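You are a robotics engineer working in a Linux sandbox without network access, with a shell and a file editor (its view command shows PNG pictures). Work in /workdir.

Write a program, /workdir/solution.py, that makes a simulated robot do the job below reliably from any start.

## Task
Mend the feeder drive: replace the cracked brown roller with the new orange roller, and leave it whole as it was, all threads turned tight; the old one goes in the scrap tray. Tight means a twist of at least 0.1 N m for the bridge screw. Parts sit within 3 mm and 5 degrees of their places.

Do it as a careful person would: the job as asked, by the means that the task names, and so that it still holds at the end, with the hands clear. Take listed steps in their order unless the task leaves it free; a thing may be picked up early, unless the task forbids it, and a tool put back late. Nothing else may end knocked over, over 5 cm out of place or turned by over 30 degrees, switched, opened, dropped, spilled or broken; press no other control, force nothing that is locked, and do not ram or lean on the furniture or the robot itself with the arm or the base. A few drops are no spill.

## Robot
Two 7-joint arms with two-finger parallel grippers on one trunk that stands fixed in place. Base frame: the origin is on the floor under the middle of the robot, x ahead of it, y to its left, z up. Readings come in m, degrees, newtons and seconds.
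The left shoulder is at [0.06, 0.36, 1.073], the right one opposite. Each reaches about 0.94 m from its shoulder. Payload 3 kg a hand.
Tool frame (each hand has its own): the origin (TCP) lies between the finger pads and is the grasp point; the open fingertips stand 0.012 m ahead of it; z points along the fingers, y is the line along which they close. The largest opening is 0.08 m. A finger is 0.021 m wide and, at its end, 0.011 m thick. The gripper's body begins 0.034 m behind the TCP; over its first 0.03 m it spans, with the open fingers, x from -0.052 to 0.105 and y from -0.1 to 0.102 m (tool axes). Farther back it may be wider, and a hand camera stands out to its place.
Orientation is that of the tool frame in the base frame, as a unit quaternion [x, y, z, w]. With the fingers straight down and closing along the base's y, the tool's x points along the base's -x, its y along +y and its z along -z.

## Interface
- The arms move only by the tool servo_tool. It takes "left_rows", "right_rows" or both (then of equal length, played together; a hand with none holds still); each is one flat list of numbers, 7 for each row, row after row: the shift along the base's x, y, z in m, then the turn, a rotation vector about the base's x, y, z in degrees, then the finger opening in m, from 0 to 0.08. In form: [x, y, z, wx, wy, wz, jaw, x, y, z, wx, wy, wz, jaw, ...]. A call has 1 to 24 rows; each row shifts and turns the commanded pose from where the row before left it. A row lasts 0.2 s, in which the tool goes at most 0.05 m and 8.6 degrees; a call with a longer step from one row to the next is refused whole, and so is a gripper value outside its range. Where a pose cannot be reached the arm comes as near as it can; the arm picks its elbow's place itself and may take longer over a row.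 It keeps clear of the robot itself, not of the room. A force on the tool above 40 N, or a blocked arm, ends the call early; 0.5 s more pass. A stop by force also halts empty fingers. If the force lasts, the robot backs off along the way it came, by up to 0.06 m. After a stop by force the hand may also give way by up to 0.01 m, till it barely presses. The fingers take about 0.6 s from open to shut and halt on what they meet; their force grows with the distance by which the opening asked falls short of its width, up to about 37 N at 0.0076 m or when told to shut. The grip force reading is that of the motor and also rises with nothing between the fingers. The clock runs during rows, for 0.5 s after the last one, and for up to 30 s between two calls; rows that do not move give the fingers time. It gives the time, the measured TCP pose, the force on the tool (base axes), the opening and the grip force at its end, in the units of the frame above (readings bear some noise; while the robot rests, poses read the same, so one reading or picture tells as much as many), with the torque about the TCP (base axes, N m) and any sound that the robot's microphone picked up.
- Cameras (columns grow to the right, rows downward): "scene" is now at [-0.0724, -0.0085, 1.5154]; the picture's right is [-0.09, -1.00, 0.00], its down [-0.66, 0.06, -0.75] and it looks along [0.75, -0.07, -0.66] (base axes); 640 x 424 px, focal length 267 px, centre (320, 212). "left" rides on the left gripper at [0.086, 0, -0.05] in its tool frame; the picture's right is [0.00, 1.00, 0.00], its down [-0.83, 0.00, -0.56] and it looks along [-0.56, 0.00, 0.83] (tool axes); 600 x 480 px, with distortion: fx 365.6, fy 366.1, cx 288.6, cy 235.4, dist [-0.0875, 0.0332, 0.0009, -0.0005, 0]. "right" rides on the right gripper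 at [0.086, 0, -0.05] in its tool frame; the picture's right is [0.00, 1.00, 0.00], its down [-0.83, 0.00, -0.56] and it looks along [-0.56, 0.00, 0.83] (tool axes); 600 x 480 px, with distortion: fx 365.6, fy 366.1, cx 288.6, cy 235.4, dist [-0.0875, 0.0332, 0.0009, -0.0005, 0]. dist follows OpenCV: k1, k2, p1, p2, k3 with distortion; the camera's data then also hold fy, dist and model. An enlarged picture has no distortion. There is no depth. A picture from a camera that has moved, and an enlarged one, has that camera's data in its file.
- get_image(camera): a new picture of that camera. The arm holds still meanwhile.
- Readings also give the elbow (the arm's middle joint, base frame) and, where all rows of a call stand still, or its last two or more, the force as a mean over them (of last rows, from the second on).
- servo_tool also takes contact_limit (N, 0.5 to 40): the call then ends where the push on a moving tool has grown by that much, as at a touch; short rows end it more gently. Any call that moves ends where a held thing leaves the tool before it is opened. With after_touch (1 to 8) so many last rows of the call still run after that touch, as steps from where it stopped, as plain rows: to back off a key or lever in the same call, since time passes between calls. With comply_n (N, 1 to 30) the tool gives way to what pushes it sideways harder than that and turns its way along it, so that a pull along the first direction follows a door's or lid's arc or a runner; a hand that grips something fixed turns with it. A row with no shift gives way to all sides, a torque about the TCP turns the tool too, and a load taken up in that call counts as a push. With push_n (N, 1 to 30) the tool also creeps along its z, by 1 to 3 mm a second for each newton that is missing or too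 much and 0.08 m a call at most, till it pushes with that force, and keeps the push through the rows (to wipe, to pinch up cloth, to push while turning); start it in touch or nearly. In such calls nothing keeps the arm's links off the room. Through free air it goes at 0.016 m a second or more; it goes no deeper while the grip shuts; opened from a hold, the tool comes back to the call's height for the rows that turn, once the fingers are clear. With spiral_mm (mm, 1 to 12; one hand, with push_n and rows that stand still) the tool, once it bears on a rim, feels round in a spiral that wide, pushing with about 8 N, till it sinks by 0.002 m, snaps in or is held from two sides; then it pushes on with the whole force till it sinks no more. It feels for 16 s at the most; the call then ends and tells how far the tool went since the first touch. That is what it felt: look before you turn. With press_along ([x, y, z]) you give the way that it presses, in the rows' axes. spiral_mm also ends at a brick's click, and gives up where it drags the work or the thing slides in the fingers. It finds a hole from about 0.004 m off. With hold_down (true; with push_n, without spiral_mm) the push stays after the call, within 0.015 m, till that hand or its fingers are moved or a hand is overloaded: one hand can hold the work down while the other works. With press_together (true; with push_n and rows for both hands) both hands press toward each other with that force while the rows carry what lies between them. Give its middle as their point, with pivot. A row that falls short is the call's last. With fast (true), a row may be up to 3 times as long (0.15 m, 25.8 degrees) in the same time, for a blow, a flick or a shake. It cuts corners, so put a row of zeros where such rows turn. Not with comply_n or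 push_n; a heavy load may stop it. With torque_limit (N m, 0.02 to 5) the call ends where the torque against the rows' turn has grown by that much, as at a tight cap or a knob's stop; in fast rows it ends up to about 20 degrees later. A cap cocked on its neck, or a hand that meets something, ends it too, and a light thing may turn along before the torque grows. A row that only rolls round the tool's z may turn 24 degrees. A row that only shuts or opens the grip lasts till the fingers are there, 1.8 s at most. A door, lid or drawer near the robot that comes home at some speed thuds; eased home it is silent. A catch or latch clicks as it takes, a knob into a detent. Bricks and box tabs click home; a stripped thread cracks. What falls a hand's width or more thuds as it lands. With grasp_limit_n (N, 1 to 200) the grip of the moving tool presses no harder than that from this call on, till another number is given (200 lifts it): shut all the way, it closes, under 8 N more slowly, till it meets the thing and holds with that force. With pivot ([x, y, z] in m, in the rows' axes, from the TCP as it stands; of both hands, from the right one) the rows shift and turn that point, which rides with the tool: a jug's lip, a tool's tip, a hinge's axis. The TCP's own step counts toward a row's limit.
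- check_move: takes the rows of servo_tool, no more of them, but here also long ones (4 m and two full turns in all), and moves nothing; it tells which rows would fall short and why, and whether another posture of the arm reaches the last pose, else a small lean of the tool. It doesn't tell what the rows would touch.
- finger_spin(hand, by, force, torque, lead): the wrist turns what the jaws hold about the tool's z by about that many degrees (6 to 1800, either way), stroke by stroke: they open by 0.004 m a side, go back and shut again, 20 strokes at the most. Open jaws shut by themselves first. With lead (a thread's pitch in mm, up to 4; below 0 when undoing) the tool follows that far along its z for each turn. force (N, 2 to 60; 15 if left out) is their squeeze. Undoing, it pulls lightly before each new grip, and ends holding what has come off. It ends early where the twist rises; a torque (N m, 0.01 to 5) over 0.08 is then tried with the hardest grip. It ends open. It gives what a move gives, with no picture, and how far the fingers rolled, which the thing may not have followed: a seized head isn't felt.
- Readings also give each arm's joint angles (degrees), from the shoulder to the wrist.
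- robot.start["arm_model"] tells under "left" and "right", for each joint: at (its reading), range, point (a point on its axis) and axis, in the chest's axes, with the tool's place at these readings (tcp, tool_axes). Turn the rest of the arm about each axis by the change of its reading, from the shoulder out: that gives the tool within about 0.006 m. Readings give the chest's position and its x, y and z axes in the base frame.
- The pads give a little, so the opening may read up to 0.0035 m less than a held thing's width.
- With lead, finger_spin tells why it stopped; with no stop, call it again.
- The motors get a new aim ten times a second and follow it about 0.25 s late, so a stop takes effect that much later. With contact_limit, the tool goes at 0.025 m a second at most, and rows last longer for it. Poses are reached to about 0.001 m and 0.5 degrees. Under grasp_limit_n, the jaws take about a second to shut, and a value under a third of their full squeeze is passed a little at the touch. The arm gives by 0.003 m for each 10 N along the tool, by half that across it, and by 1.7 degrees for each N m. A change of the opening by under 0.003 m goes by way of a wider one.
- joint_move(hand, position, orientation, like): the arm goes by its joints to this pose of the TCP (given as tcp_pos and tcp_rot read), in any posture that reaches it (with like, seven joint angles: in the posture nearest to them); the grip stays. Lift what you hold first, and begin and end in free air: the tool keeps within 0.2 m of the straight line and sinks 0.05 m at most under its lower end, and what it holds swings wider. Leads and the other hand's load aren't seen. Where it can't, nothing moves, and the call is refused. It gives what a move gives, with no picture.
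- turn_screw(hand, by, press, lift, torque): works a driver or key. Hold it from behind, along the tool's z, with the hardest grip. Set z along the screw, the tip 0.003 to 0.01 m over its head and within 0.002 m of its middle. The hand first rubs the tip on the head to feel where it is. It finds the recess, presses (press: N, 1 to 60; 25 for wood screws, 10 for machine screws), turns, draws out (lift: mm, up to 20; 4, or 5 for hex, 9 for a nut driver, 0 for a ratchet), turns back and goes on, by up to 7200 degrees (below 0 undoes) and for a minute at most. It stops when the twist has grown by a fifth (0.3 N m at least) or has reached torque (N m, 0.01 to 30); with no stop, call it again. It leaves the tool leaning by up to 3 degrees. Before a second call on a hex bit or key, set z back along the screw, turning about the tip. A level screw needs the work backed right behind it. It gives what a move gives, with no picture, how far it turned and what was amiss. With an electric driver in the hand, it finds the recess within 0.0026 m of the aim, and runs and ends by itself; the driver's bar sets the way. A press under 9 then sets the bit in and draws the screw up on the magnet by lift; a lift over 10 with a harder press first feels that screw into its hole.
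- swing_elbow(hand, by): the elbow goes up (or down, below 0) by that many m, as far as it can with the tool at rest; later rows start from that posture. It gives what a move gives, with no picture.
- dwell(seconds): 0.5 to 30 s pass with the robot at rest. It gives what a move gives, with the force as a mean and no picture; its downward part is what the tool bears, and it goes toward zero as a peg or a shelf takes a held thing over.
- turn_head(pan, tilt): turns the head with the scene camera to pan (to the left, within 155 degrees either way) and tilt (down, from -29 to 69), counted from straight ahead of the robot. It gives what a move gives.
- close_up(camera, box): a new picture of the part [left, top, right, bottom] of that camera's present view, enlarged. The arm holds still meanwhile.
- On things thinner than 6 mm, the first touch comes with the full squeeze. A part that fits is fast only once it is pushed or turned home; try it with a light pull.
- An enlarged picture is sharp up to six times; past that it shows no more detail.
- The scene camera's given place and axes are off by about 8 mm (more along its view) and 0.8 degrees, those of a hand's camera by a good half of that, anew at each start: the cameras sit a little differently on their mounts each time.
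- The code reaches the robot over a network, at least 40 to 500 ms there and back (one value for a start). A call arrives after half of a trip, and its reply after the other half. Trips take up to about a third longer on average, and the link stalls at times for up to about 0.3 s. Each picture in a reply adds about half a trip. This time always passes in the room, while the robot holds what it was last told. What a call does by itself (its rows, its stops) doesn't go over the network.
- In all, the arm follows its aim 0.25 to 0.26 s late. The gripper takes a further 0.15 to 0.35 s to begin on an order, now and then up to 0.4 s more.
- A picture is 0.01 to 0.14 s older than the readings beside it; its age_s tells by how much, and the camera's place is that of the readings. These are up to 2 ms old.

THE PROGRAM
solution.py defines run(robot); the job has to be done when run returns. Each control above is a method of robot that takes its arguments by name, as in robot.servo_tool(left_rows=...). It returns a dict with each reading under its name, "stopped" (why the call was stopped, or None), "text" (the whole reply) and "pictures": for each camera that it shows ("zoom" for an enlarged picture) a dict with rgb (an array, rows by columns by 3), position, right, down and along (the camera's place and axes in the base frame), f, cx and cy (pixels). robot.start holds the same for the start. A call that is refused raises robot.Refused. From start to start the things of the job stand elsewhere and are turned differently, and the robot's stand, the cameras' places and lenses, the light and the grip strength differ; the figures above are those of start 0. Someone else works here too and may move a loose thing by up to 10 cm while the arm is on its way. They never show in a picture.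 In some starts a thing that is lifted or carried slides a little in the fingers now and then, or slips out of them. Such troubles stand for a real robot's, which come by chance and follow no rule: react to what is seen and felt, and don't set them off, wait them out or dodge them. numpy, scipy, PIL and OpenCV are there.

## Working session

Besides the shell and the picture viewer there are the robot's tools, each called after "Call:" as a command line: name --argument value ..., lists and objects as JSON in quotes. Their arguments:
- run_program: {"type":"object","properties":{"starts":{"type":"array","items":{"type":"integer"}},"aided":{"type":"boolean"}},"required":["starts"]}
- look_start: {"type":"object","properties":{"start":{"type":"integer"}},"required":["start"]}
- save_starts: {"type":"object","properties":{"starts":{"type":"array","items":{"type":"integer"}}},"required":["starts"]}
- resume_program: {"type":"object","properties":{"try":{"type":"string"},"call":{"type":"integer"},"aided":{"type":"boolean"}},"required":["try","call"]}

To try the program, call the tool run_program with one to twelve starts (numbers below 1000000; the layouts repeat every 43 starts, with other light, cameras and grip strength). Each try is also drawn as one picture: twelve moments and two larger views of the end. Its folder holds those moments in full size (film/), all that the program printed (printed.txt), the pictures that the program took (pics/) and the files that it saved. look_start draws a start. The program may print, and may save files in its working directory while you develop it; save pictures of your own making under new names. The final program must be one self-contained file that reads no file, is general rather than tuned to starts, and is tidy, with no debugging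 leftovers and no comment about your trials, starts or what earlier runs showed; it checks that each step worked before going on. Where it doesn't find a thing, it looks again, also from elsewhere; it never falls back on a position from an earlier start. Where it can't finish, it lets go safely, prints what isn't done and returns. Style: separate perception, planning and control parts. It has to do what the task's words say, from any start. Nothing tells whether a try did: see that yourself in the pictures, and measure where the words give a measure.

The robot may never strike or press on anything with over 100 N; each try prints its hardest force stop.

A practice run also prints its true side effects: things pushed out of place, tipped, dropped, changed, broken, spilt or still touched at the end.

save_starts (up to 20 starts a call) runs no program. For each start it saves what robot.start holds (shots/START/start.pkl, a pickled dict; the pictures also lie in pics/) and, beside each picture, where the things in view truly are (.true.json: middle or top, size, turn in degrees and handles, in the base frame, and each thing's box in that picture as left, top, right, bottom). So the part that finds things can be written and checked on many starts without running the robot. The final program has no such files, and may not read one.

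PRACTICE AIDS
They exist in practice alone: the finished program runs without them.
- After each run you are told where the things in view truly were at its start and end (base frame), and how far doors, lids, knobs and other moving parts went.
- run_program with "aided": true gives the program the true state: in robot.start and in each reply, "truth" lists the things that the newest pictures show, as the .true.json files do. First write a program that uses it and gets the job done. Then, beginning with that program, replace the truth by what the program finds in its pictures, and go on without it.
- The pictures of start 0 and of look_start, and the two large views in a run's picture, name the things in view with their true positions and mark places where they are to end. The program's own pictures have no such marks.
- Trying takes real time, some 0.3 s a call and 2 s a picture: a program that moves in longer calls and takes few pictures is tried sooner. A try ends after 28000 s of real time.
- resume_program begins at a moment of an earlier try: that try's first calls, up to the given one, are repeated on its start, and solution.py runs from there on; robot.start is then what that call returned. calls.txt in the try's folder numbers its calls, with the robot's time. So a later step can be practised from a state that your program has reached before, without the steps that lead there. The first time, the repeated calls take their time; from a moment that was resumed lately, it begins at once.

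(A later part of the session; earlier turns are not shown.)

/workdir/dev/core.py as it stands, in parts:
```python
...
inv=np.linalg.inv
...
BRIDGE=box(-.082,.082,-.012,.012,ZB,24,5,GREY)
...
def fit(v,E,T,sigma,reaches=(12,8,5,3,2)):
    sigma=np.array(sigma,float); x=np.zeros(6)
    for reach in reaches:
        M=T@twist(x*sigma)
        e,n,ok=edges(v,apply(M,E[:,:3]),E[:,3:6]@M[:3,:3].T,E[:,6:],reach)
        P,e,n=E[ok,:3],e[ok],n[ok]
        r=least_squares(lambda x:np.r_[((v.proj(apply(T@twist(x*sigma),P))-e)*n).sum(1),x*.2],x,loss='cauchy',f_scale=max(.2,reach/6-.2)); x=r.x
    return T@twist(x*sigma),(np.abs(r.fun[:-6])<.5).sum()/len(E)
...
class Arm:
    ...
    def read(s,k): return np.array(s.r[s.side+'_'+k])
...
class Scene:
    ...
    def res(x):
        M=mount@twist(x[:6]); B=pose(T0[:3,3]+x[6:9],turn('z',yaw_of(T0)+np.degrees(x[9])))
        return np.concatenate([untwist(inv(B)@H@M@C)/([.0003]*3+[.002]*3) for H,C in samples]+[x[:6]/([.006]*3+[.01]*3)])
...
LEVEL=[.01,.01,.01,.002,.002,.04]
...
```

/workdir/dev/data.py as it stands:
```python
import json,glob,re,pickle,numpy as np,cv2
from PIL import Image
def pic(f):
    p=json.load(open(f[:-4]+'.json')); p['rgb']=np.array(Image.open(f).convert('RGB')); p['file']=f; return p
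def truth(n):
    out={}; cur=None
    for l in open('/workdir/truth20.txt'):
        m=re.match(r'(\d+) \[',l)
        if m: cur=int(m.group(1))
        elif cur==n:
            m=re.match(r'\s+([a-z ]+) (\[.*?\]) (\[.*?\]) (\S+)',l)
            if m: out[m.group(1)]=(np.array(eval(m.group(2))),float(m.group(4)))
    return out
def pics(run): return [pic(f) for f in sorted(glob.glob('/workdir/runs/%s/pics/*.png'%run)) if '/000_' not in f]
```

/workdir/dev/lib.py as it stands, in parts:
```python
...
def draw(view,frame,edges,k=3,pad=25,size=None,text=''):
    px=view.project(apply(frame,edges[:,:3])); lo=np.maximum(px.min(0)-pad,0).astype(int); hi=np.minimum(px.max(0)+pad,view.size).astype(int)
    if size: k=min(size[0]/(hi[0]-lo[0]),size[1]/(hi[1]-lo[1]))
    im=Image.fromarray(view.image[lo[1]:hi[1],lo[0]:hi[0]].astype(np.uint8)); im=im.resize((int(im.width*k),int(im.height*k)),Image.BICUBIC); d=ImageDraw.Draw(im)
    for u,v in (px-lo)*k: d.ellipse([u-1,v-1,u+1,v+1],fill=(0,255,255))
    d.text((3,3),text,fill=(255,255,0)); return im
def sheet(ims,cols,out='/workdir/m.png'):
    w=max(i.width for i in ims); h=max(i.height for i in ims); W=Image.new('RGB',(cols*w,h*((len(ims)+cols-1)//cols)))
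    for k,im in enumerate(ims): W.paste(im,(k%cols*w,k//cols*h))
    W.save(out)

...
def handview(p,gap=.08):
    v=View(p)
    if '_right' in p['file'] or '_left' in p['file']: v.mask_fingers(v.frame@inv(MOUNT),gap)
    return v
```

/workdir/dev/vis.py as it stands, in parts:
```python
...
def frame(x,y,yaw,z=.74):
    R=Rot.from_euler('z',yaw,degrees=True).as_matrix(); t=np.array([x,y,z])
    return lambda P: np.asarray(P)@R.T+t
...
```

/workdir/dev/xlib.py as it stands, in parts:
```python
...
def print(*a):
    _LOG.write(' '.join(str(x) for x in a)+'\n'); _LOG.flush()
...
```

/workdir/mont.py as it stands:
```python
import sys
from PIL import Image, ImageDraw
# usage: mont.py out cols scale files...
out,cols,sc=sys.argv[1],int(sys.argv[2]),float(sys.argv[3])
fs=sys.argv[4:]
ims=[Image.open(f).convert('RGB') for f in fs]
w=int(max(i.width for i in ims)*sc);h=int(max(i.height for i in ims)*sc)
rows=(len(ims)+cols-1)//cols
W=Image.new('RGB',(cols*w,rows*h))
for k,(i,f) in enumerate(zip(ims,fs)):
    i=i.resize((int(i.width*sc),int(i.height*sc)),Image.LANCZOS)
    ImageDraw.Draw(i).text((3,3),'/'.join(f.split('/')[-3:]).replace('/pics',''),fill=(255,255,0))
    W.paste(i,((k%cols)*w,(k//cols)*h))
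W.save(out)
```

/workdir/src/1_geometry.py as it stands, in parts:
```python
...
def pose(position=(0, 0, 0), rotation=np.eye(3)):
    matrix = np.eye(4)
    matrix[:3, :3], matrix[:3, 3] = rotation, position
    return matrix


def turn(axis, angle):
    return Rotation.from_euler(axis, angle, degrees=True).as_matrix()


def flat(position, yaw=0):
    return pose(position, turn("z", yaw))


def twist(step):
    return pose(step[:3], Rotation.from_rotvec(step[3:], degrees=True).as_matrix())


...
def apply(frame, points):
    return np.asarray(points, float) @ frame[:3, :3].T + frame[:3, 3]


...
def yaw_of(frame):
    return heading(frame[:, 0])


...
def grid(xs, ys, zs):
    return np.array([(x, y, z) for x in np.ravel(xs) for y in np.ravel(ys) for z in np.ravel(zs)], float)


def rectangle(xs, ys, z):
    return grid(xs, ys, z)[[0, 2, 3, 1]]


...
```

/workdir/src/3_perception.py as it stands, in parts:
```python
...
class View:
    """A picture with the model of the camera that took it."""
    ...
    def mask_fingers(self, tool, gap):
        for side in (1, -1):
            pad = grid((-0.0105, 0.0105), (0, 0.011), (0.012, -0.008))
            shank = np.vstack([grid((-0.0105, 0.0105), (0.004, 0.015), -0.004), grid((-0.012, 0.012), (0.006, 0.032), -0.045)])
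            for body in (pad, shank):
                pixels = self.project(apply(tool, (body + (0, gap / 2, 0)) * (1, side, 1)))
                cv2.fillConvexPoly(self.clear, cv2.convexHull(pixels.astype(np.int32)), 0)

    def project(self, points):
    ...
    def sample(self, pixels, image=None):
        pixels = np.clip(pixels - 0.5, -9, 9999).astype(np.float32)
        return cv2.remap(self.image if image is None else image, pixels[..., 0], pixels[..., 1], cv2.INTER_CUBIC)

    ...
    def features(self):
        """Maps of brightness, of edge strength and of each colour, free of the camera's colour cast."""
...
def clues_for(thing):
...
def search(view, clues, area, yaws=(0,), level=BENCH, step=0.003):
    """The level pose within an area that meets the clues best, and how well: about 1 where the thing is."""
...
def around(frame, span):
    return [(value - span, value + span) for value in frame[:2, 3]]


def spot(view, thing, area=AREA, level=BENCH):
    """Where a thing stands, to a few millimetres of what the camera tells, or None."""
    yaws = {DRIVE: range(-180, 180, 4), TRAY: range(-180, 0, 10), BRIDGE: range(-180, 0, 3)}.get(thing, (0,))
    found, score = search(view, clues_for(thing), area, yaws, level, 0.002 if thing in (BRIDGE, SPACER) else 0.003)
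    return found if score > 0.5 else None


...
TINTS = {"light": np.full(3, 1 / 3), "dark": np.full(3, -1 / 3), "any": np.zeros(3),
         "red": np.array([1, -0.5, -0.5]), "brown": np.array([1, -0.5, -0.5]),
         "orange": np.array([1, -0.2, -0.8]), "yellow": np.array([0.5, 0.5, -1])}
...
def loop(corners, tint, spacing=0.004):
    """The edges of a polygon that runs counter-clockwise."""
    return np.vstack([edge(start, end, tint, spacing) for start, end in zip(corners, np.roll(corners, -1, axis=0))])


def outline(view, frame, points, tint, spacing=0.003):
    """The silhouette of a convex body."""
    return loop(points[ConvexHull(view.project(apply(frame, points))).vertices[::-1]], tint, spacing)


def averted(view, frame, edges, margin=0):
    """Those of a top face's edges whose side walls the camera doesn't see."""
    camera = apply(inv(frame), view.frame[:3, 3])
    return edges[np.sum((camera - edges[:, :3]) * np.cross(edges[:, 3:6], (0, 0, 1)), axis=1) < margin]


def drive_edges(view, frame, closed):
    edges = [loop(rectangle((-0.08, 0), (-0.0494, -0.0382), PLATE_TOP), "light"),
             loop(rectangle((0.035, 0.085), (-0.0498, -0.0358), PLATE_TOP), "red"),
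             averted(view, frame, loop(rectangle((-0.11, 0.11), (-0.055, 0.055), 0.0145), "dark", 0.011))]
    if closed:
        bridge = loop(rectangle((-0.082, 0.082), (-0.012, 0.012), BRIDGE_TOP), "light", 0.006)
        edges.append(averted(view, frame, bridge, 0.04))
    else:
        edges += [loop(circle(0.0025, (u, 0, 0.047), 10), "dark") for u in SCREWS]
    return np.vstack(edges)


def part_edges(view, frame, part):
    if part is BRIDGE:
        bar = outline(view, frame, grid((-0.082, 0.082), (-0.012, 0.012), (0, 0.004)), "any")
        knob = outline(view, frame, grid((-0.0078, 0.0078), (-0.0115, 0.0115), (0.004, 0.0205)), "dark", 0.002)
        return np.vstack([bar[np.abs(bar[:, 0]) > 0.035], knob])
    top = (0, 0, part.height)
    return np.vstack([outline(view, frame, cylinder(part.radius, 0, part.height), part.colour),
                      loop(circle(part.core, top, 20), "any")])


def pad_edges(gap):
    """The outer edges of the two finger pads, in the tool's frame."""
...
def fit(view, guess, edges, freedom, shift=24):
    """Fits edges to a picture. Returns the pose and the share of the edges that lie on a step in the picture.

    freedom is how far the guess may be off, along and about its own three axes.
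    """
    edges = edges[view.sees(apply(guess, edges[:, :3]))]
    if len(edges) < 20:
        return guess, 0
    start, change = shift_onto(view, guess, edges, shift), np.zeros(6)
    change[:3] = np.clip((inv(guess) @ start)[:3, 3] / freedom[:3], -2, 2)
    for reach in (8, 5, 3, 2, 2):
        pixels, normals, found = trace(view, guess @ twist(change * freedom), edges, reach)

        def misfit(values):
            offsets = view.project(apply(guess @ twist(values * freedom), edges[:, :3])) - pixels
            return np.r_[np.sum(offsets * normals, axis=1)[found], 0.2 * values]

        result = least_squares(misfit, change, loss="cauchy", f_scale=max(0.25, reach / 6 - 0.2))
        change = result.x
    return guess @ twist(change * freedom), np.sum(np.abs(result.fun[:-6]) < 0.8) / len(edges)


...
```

View /workdir/m.png

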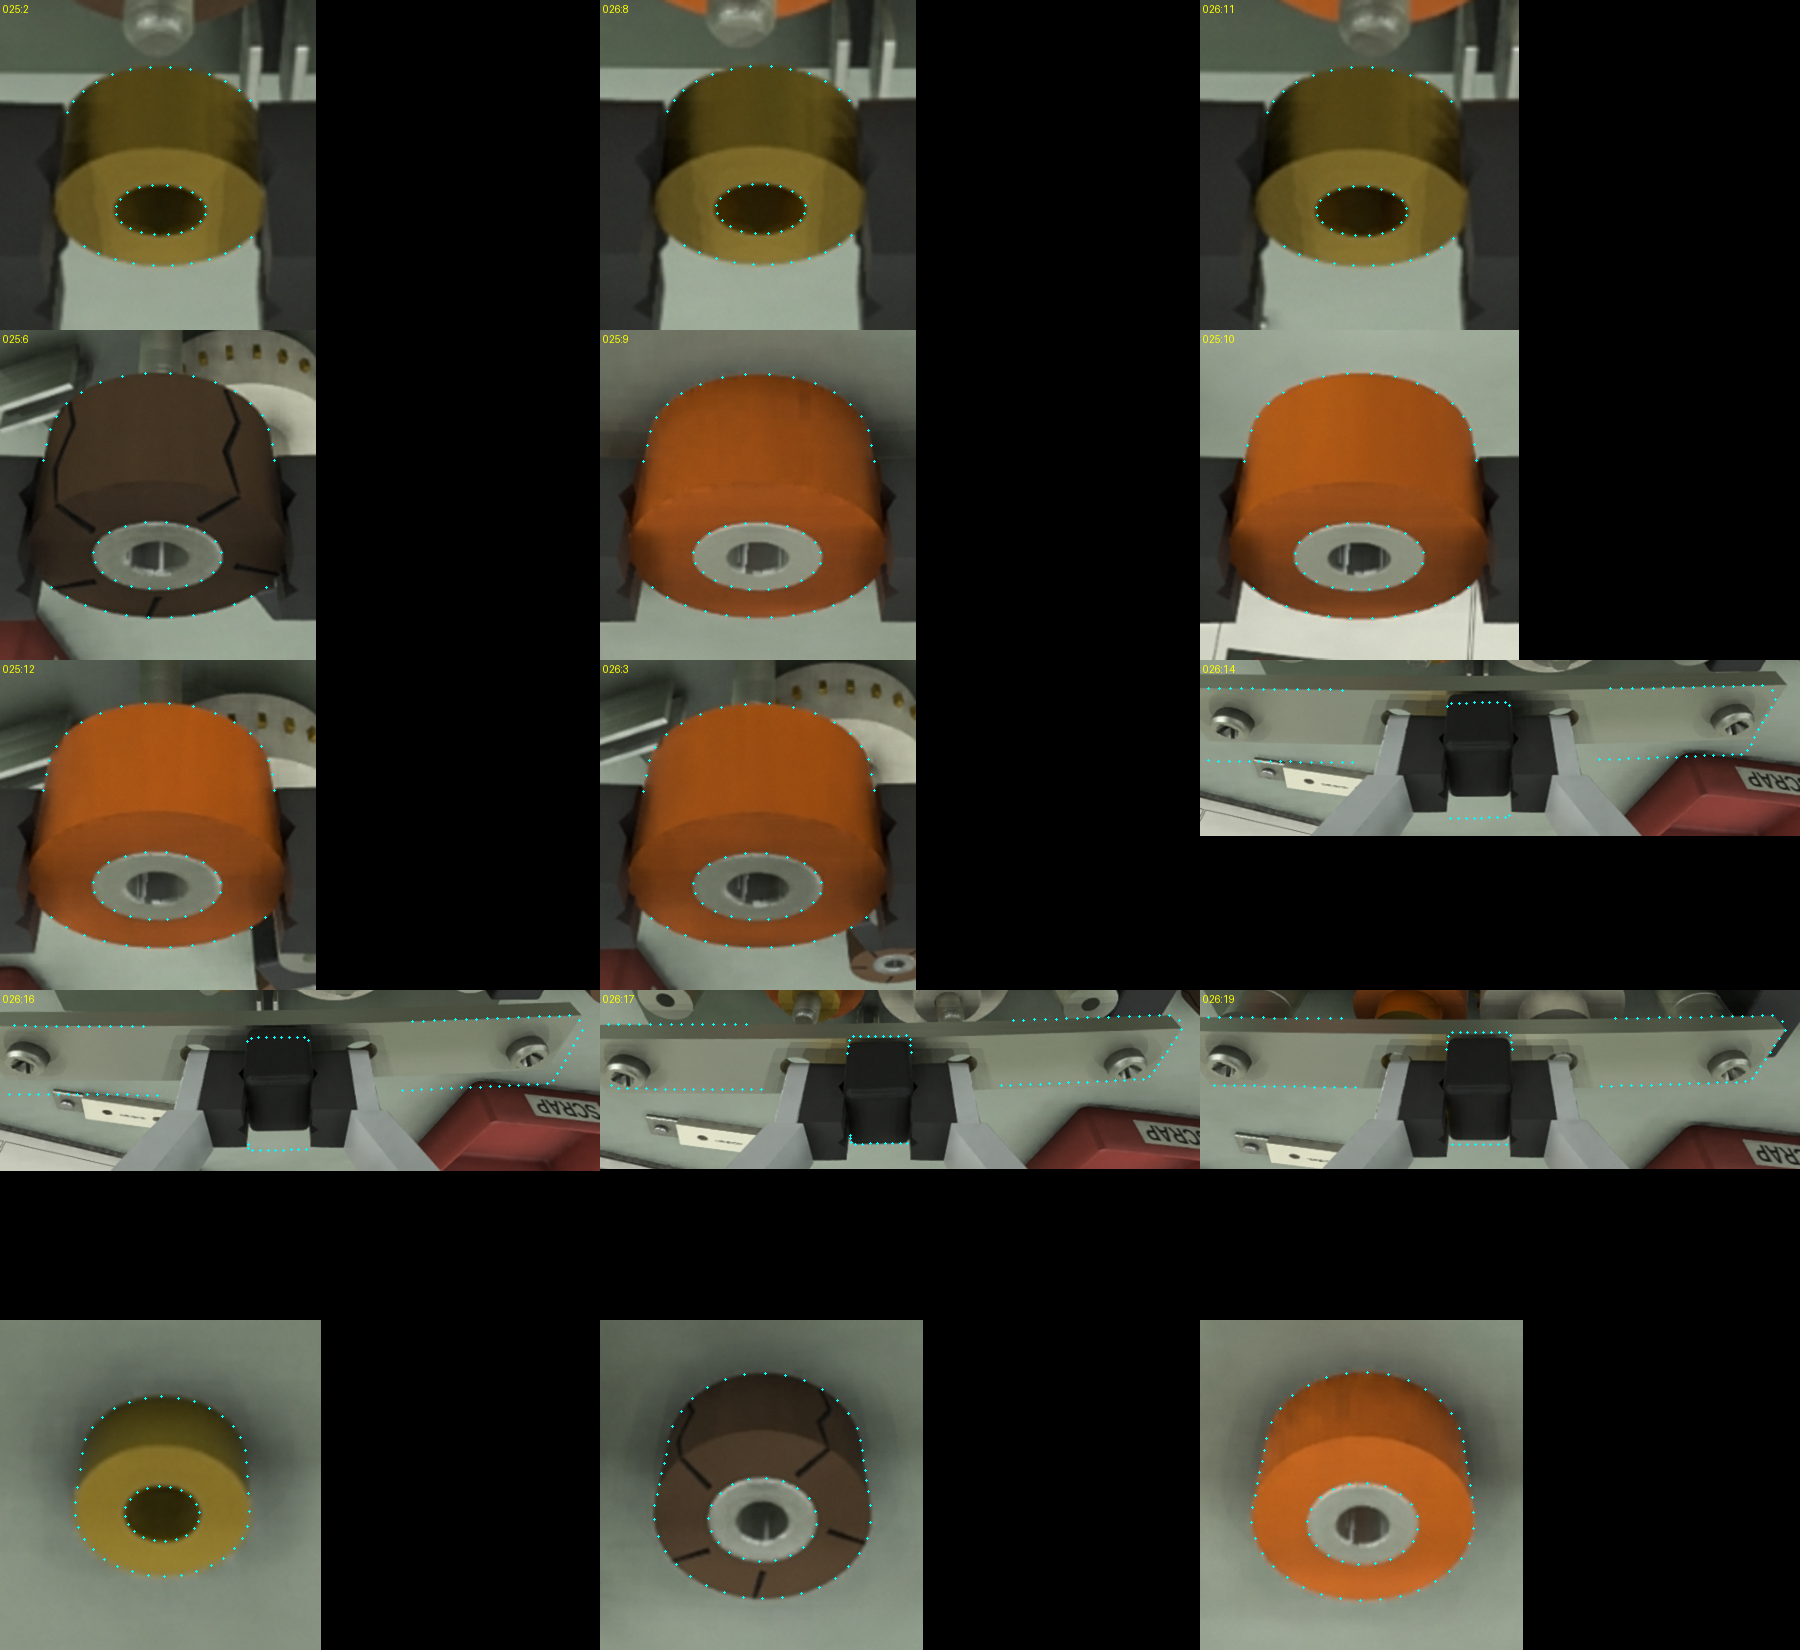

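```bash
cd /workdir && cat > dev/t10.py <<'EOF'
exec(open('/workdir/dev/lib.py').read())
L={r:pickle.load(open(f'runs/{r}_start5/pics.pkl','rb')) for r in('025','026','027')}
def hv(r,i,gap):
    p,aim,m,mount=L[r][i]; v=View(p,aim@mount); v.mask_fingers(aim,gap); return v,aim
ims=[]
for v in [hv('026',20,.03)[0],hv('027',0,.019)[0],hv('027',1,.019)[0],handview(data.pics('029_start0')[3]),handview(data.pics('029_start3')[3])]:
    f=spot(v,DRIVE,around(v.frame,.2))
    if f is None: f=flat((.647,.029,.74),-78)
    T,q=fit(v,f,drive_edges(v,f,True),LEVEL); B=T@BRIDGE.seat; print(T[:3,3],q)
    E=np.vstack([loop(rectangle((-.008,.008),(-.01,.01),z),'dark',.002) for z in(.004,.021)])
    ims.append(draw(v,B,E,size=(600,500)))
for r,i in[('026',19)]:
    v,aim=hv(r,i,.0153); G=aim@inv(pose((0,0,.0205),turn('z',90)@np.diag([-1.,1,-1]))); ims.append(draw(v,G,E,size=(600,500)))
sheet(ims,3)
EOF
python3 dev/t10.py
```

```text
[0.6455 0.0265 0.7373] 0.78
[0.6352 0.0565 0.7389] 0.08241758241758242
[0.6482 0.029  0.7414] 0.7522123893805309
[ 0.8246 -0.1664  0.7409] 0.9337748344370861
[0.6886 0.046  0.7467] 0.9205298013245033
```

View /workdir/m.png

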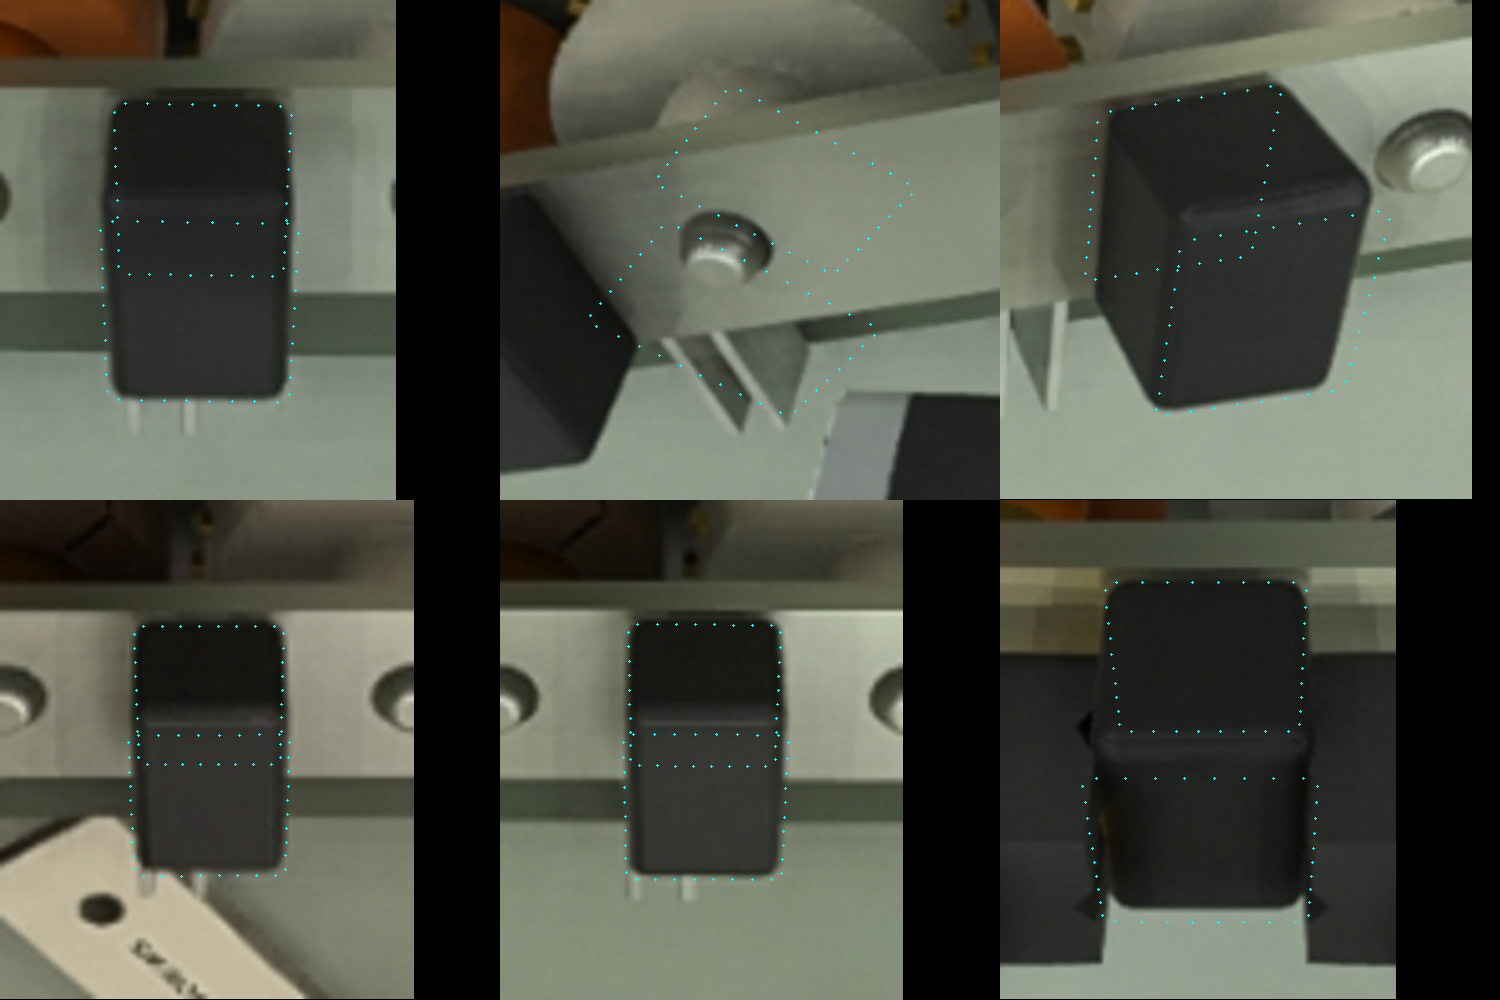

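```bash
cd /workdir && python3 - <<'EOF'
s=open('src/3_perception.py').read()
a=s.index("        bar = outline(view, frame, grid((-0.082"); b=s.index("    top = (0, 0, part.height)")
s=s[:a]+'''        face = loop(rectangle((-0.082, 0.082), (-0.012, 0.012), 0.004), "any", 0.003)
        knob = outline(view, frame, grid((-0.0074, 0.0074), (-0.0105, 0.0105), (0.004, 0.0185)), "dark", 0.001)
        far = averted(view, frame, face)
        face[:, 6:] = TINTS["light"]
        near = face[~np.isin(face[:, :2] @ (1, 7), far[:, :2] @ (1, 7))]
        bar = np.vstack([far, near])
        return np.vstack([bar[np.abs(bar[:, 0]) > 0.015], knob])
'''+s[b:]
s=s.replace('''    camera = apply(inv(frame), view.frame[:3, 3])
    return edges[np.sum((camera - edges[:, :3]) * np.cross(edges[:, 3:6], (0, 0, 1)), axis=1) < margin]
''','''    camera = apply(inv(frame), view.frame[:3, 3])
    return np.sum((camera - edges[:, :3]) * np.cross(edges[:, 3:6], (0, 0, 1)), axis=1) < margin
''').replace('"""Those of a top face\'s edges whose side walls the camera doesn\'t see."""','"""For the edges of a top face: whether the wall below is turned away from the camera."""')
s=s.replace('''        far = averted(view, frame, face)
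        face[:, 6:] = TINTS["light"]
        near = face[~np.isin(face[:, :2] @ (1, 7), far[:, :2] @ (1, 7))]
        bar = np.vstack([far, near])
        return np.vstack([bar[np.abs(bar[:, 0]) > 0.015], knob])
''','''        face[~averted(view, frame, face), 6:] = TINTS["light"]
        return np.vstack([face[np.abs(face[:, 0]) > 0.015], knob])
''')
s=s.replace('''    edges = [loop(rectangle((-0.08, 0), (-0.0494, -0.0382), PLATE_TOP), "light"),
             loop(rectangle((0.035, 0.085), (-0.0498, -0.0358), PLATE_TOP), "red"),
             averted(view, frame, loop(rectangle((-0.11, 0.11), (-0.055, 0.055), 0.0145), "dark", 0.011))]
''','''    plate = loop(rectangle((-0.11, 0.11), (-0.055, 0.055), 0.0145), "dark", 0.011)
    edges = [loop(rectangle((-0.08, 0), (-0.0494, -0.0382), PLATE_TOP), "light"),
             loop(rectangle((0.035, 0.085), (-0.0498, -0.0358), PLATE_TOP), "red"), plate[averted(view, frame, plate)]]
''').replace("edges.append(averted(view, frame, bridge, 0.04))","edges.append(bridge[averted(view, frame, bridge, 0.04)])")
open('src/3_perception.py','w').write(s)
EOF
python3 dev/t9.py | grep bridge; ls runs/024_start5; python3 mont.py m2.png 4 .7 runs/024_start5/pics/*right.png
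```

```text
026 14 bridge [-0.5 -5.1  4.3] -2.9 q0.67 | [ 0.6 -6.9  5.3] -5.0 q0.60 | [-0.6 -5.1  4.3] -2.9 q0.72 | [ 0.8 -2.9  3.1] -0.3 q0.58
026 16 bridge [-0.3 -5.1  4.1] -2.9 q0.70 | [-0.5 -5.   4. ] -2.9 q0.62 | [-0.3 -5.   4. ] -2.9 q0.69 | [-0.3 -5.   4.1] -2.8 q0.67
026 17 bridge [-0.3 -5.1  4.1] -2.9 q0.74 | [ 0.3  0.8 -0.2] -0.1 q0.69 | [-0.3 -5.1  4.1] -2.9 q0.74 | [ 0.3 -5.1  4.1] -2.9 q0.72
026 19 bridge [ 0.6 -5.9  4.3] -3.9 q0.69 | [ 0.7 -6.4  4.6] -4.4 q0.69 | [-0.5 -5.2  4. ] -3.0 q0.76 | [ 0.6 -6.1  4.4] -4.1 q0.70
calls.txt
film
film.png
log.txt
pics
printed.txt
solution.py
```

View /workdir/m2.png

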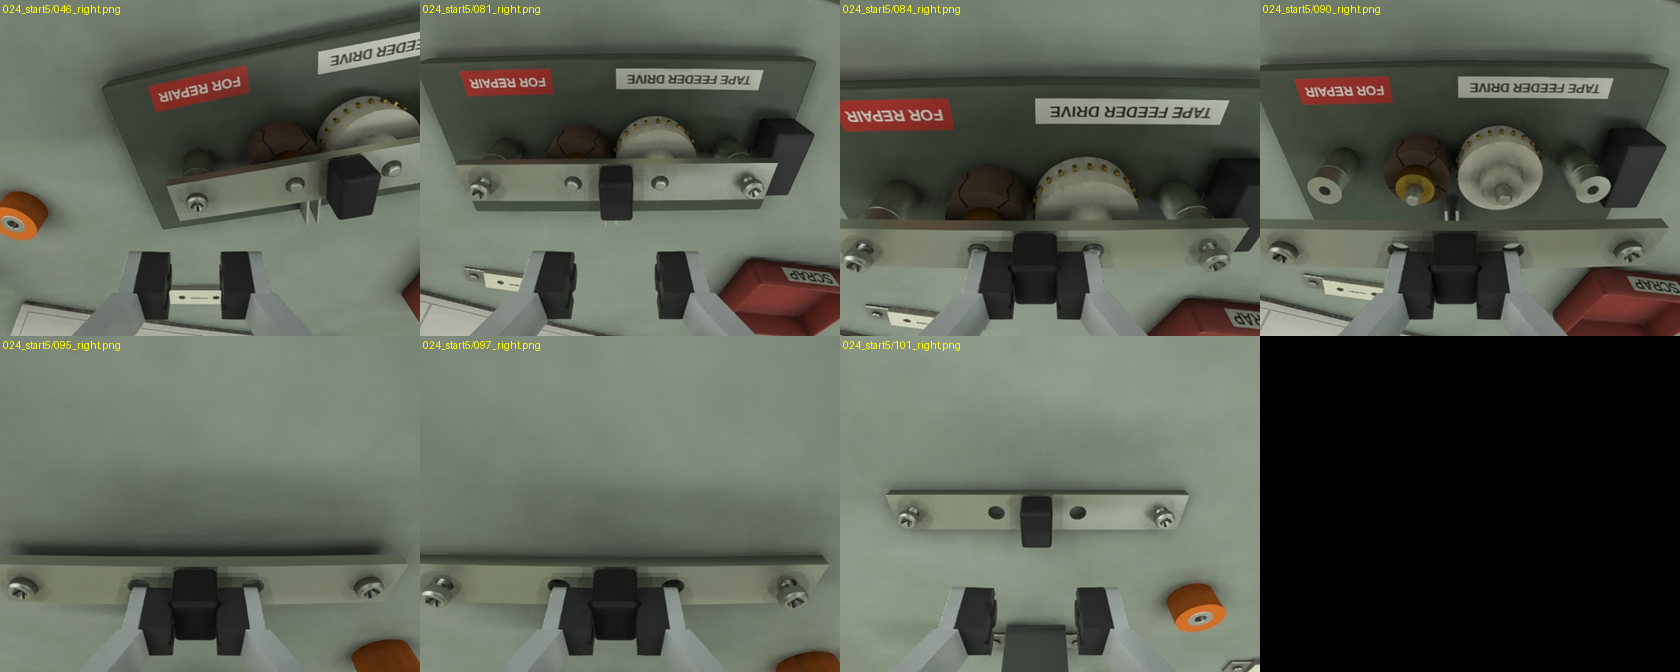

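```bash
cd /workdir && python3 - <<'EOF'
s=open('src/3_perception.py').read()
s=s.replace('''        face[~averted(view, frame, face), 6:] = TINTS["light"]
        return np.vstack([face[np.abs(face[:, 0]) > 0.015], knob])
''','''        near = ~averted(view, frame, face)
        foot = face[near] * (1, 1, 0, 1, 1, 1, 0, 0, 0)
        face[near, 6:] = TINTS["light"]
        bar = np.vstack([face, foot])
        return np.vstack([bar[np.abs(bar[:, 0]) > 0.015], knob])
''')
a=s.index("LOOSE = ")
s=s[:a]+'''def fit_drive(view, guess, closed, tilt=0.1):
    found, share = fit(view, guess, drive_edges(view, guess, closed), (0.01, 0.01, 0.01, tilt, tilt, 2.5))
    return found if share > 0.45 else None


def fit_lying(view, part, guess):
    """The pose of a part that lies level at the height of the guess, or None."""
    freedom = (0.01, 0.01, 1e-5, 1e-3, 1e-3, 3 if part is BRIDGE else 1e-3)
    found, share = fit(view, guess, part_edges(view, guess, part), freedom, 12)
    return found if share > 0.45 else None


def fit_held(view, part, tool, held):
    """A held part's pose in the tool's frame, or None. It can slide between the pads and pivot about their axis."""
    freedom = (1e-5 if part is BRIDGE else 0.005, 1e-5, 0.005, 1e-3, 5, 1e-3)
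    for shift in (30, 3):
        edges = part_edges(view, tool @ held, part)
        edges[:, :3], edges[:, 3:6] = apply(held, edges[:, :3]), edges[:, 3:6] @ held[:3, :3].T
        found, share = fit(view, tool, edges, freedom, shift)
        held = inv(tool) @ found @ held
    return held if share > 0.45 else None


def fit_pads(view, tool, gap):
    found, share = fit(view, tool, pad_edges(gap), (0.005, 0.005, 0.005, 1e-3, 1e-3, 0.6), 32)
    return found if share > 0.45 else None


# ---- The rest of the bench

CELL = 0.005
CELLS = np.stack(np.meshgrid(*(np.arange(low, high, CELL) for low, high in AREA), [BENCH], indexing="ij"), -1)[:, :, 0]


def clutter(view, places):
    """Heights over the bench of all but the things at these places; just above zero where there is no bare bench."""
    known = np.zeros_like(view.clear)
    for thing, frame in places.items():
        body = apply(frame, np.vstack([thing.top, thing.top * (1, 1, 0)]))
        cv2.fillConvexPoly(known, cv2.convexHull(view.project(body).astype(np.int32)), 1)
    known = cv2.dilate(known, np.ones((9, 9), np.uint8))
    smooth = cv2.morphologyEx(np.uint8(view.features["edge"] < 0.5), cv2.MORPH_OPEN, np.ones((3, 3), np.uint8))
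    labels = cv2.connectedComponents(smooth, connectivity=4)[1]
    beside = cv2.dilate(known, np.ones((15, 15), np.uint8)) > known
    bench = labels == np.bincount(labels[beside & (labels > 0)]).argmax()
    bench &= np.abs(view.features["light"] - np.median(view.features["light"][bench])) < 0.35
    bench = cv2.morphologyEx(bench | known, cv2.MORPH_CLOSE, np.ones((5, 5), np.uint8))
    bare = view.sample(view.project(CELLS), bench.astype(np.float32)) > 0.5
    standing = np.maximum.accumulate(bare, axis=0) & ~bare
    tall = cv2.morphologyEx(np.uint8(standing), cv2.MORPH_OPEN, cv2.getStructuringElement(cv2.MORPH_ELLIPSE, (17, 17)))
    return np.select([tall > 0, standing, ~bare], [0.27, 0.025, 0.001], 0)


'''
s=s.replace("    start, change = shift_onto","    freedom = np.array(freedom)\n    start, change = shift_onto")
open('src/3_perception.py','w').write(s)
EOF
cat > dev/t11.py <<'EOF'
exec(open('/workdir/dev/lib.py').read())
ims=[]
for n in range(10):
    v=View(data.pics('029_start%d'%n)[1]); P={t:spot(v,t) for t in(DRIVE,TRAY,DRIVER,NEW_ROLLER)}
    H=clutter(v,P); o=np.clip(v.sample(v.project(CELLS)),0,255); o[H>.2,0]=255; o[(H>.01)&(H<.2),1]=255; o[(H>0)&(H<.01),2]=200
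    ims.append(Image.fromarray(o[::-1,::-1].astype(np.uint8)).resize((228*3,110*3)))
sheet(ims,3)
L={r:pickle.load(open(f'runs/{r}_start5/pics.pkl','rb')) for r in('025','026','027')}
DOWN=np.diag([-1.,1,-1])
def hv(r,i,gap):
    p,aim,m,mount=L[r][i]; v=View(p,aim@mount); v.mask_fingers(aim,gap); return v,aim
for r,i,part in[('025',2,SPACER),('026',3,NEW_ROLLER),('026',14,BRIDGE),('026',16,BRIDGE),('026',17,BRIDGE),('026',19,BRIDGE)]:
    v,aim=hv(r,i,part.width); G=inv(pose((0,0,part.grip),turn('z',90)@DOWN)); res=[]
    for off in([0,0,0,0,0,0],[0,0,-.003,0,0,0],[0,0,.006,0,0,0],[0,0,.003,0,8,0]):
        T=fit_held(v,part,aim,twist(np.array(off,float))@G)
        if T is None: res.append('None'); continue
        D=inv(G)@T; res.append('%s %.1f'%(np.round(D[:3,3]*1e3,1),Rotation.from_matrix(D[:3,:3]).as_rotvec(degrees=True)[0]))
    print(r,i,part.name,' | '.join(res))
v=handview(data.pic('runs/024_start5/pics/101_right.png'),.03); f,s=search(v,clues_for(BRIDGE),around(v.frame,.2),range(-180,0,3),step=.002); print(f[:3,3],yaw_of(f),s); T,q=fit(v,f,part_edges(v,f,BRIDGE),(.01,.01,.003,.001,.001,3),12); print(T[:3,3],yaw_of(T),q)
EOF
python3 dev/t11.py
```

```text
025 2 spacer [-0.   1.1 -1.2] 0.0 | [-0.   1.  -1.2] -0.0 | [-0.   1.2 -1.3] 0.1 | [-0.   1.2 -1.2] 0.1
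026 3 new roller [ 0.   0.5 -1.1] -0.3 | [ 0.   0.4 -1.1] -0.3 | [ 0.   0.5 -1.1] -0.2 | [ 0.   0.5 -1.1] -0.2
026 14 bridge None | None | None | None
026 16 bridge None | None | None | None
026 17 bridge None | None | None | None
026 19 bridge [-0.  -5.9  4.4] -3.7 | [-0.  -5.9  4.4] -3.7 | None | [-0.2 -4.7  0.9] -12.5
[ 0.633  -0.3029  0.74  ] -89.99999999999999 0.92855453
[ 0.6279 -0.3026  0.7465] -89.83573124514326 0.5524193548387096
```

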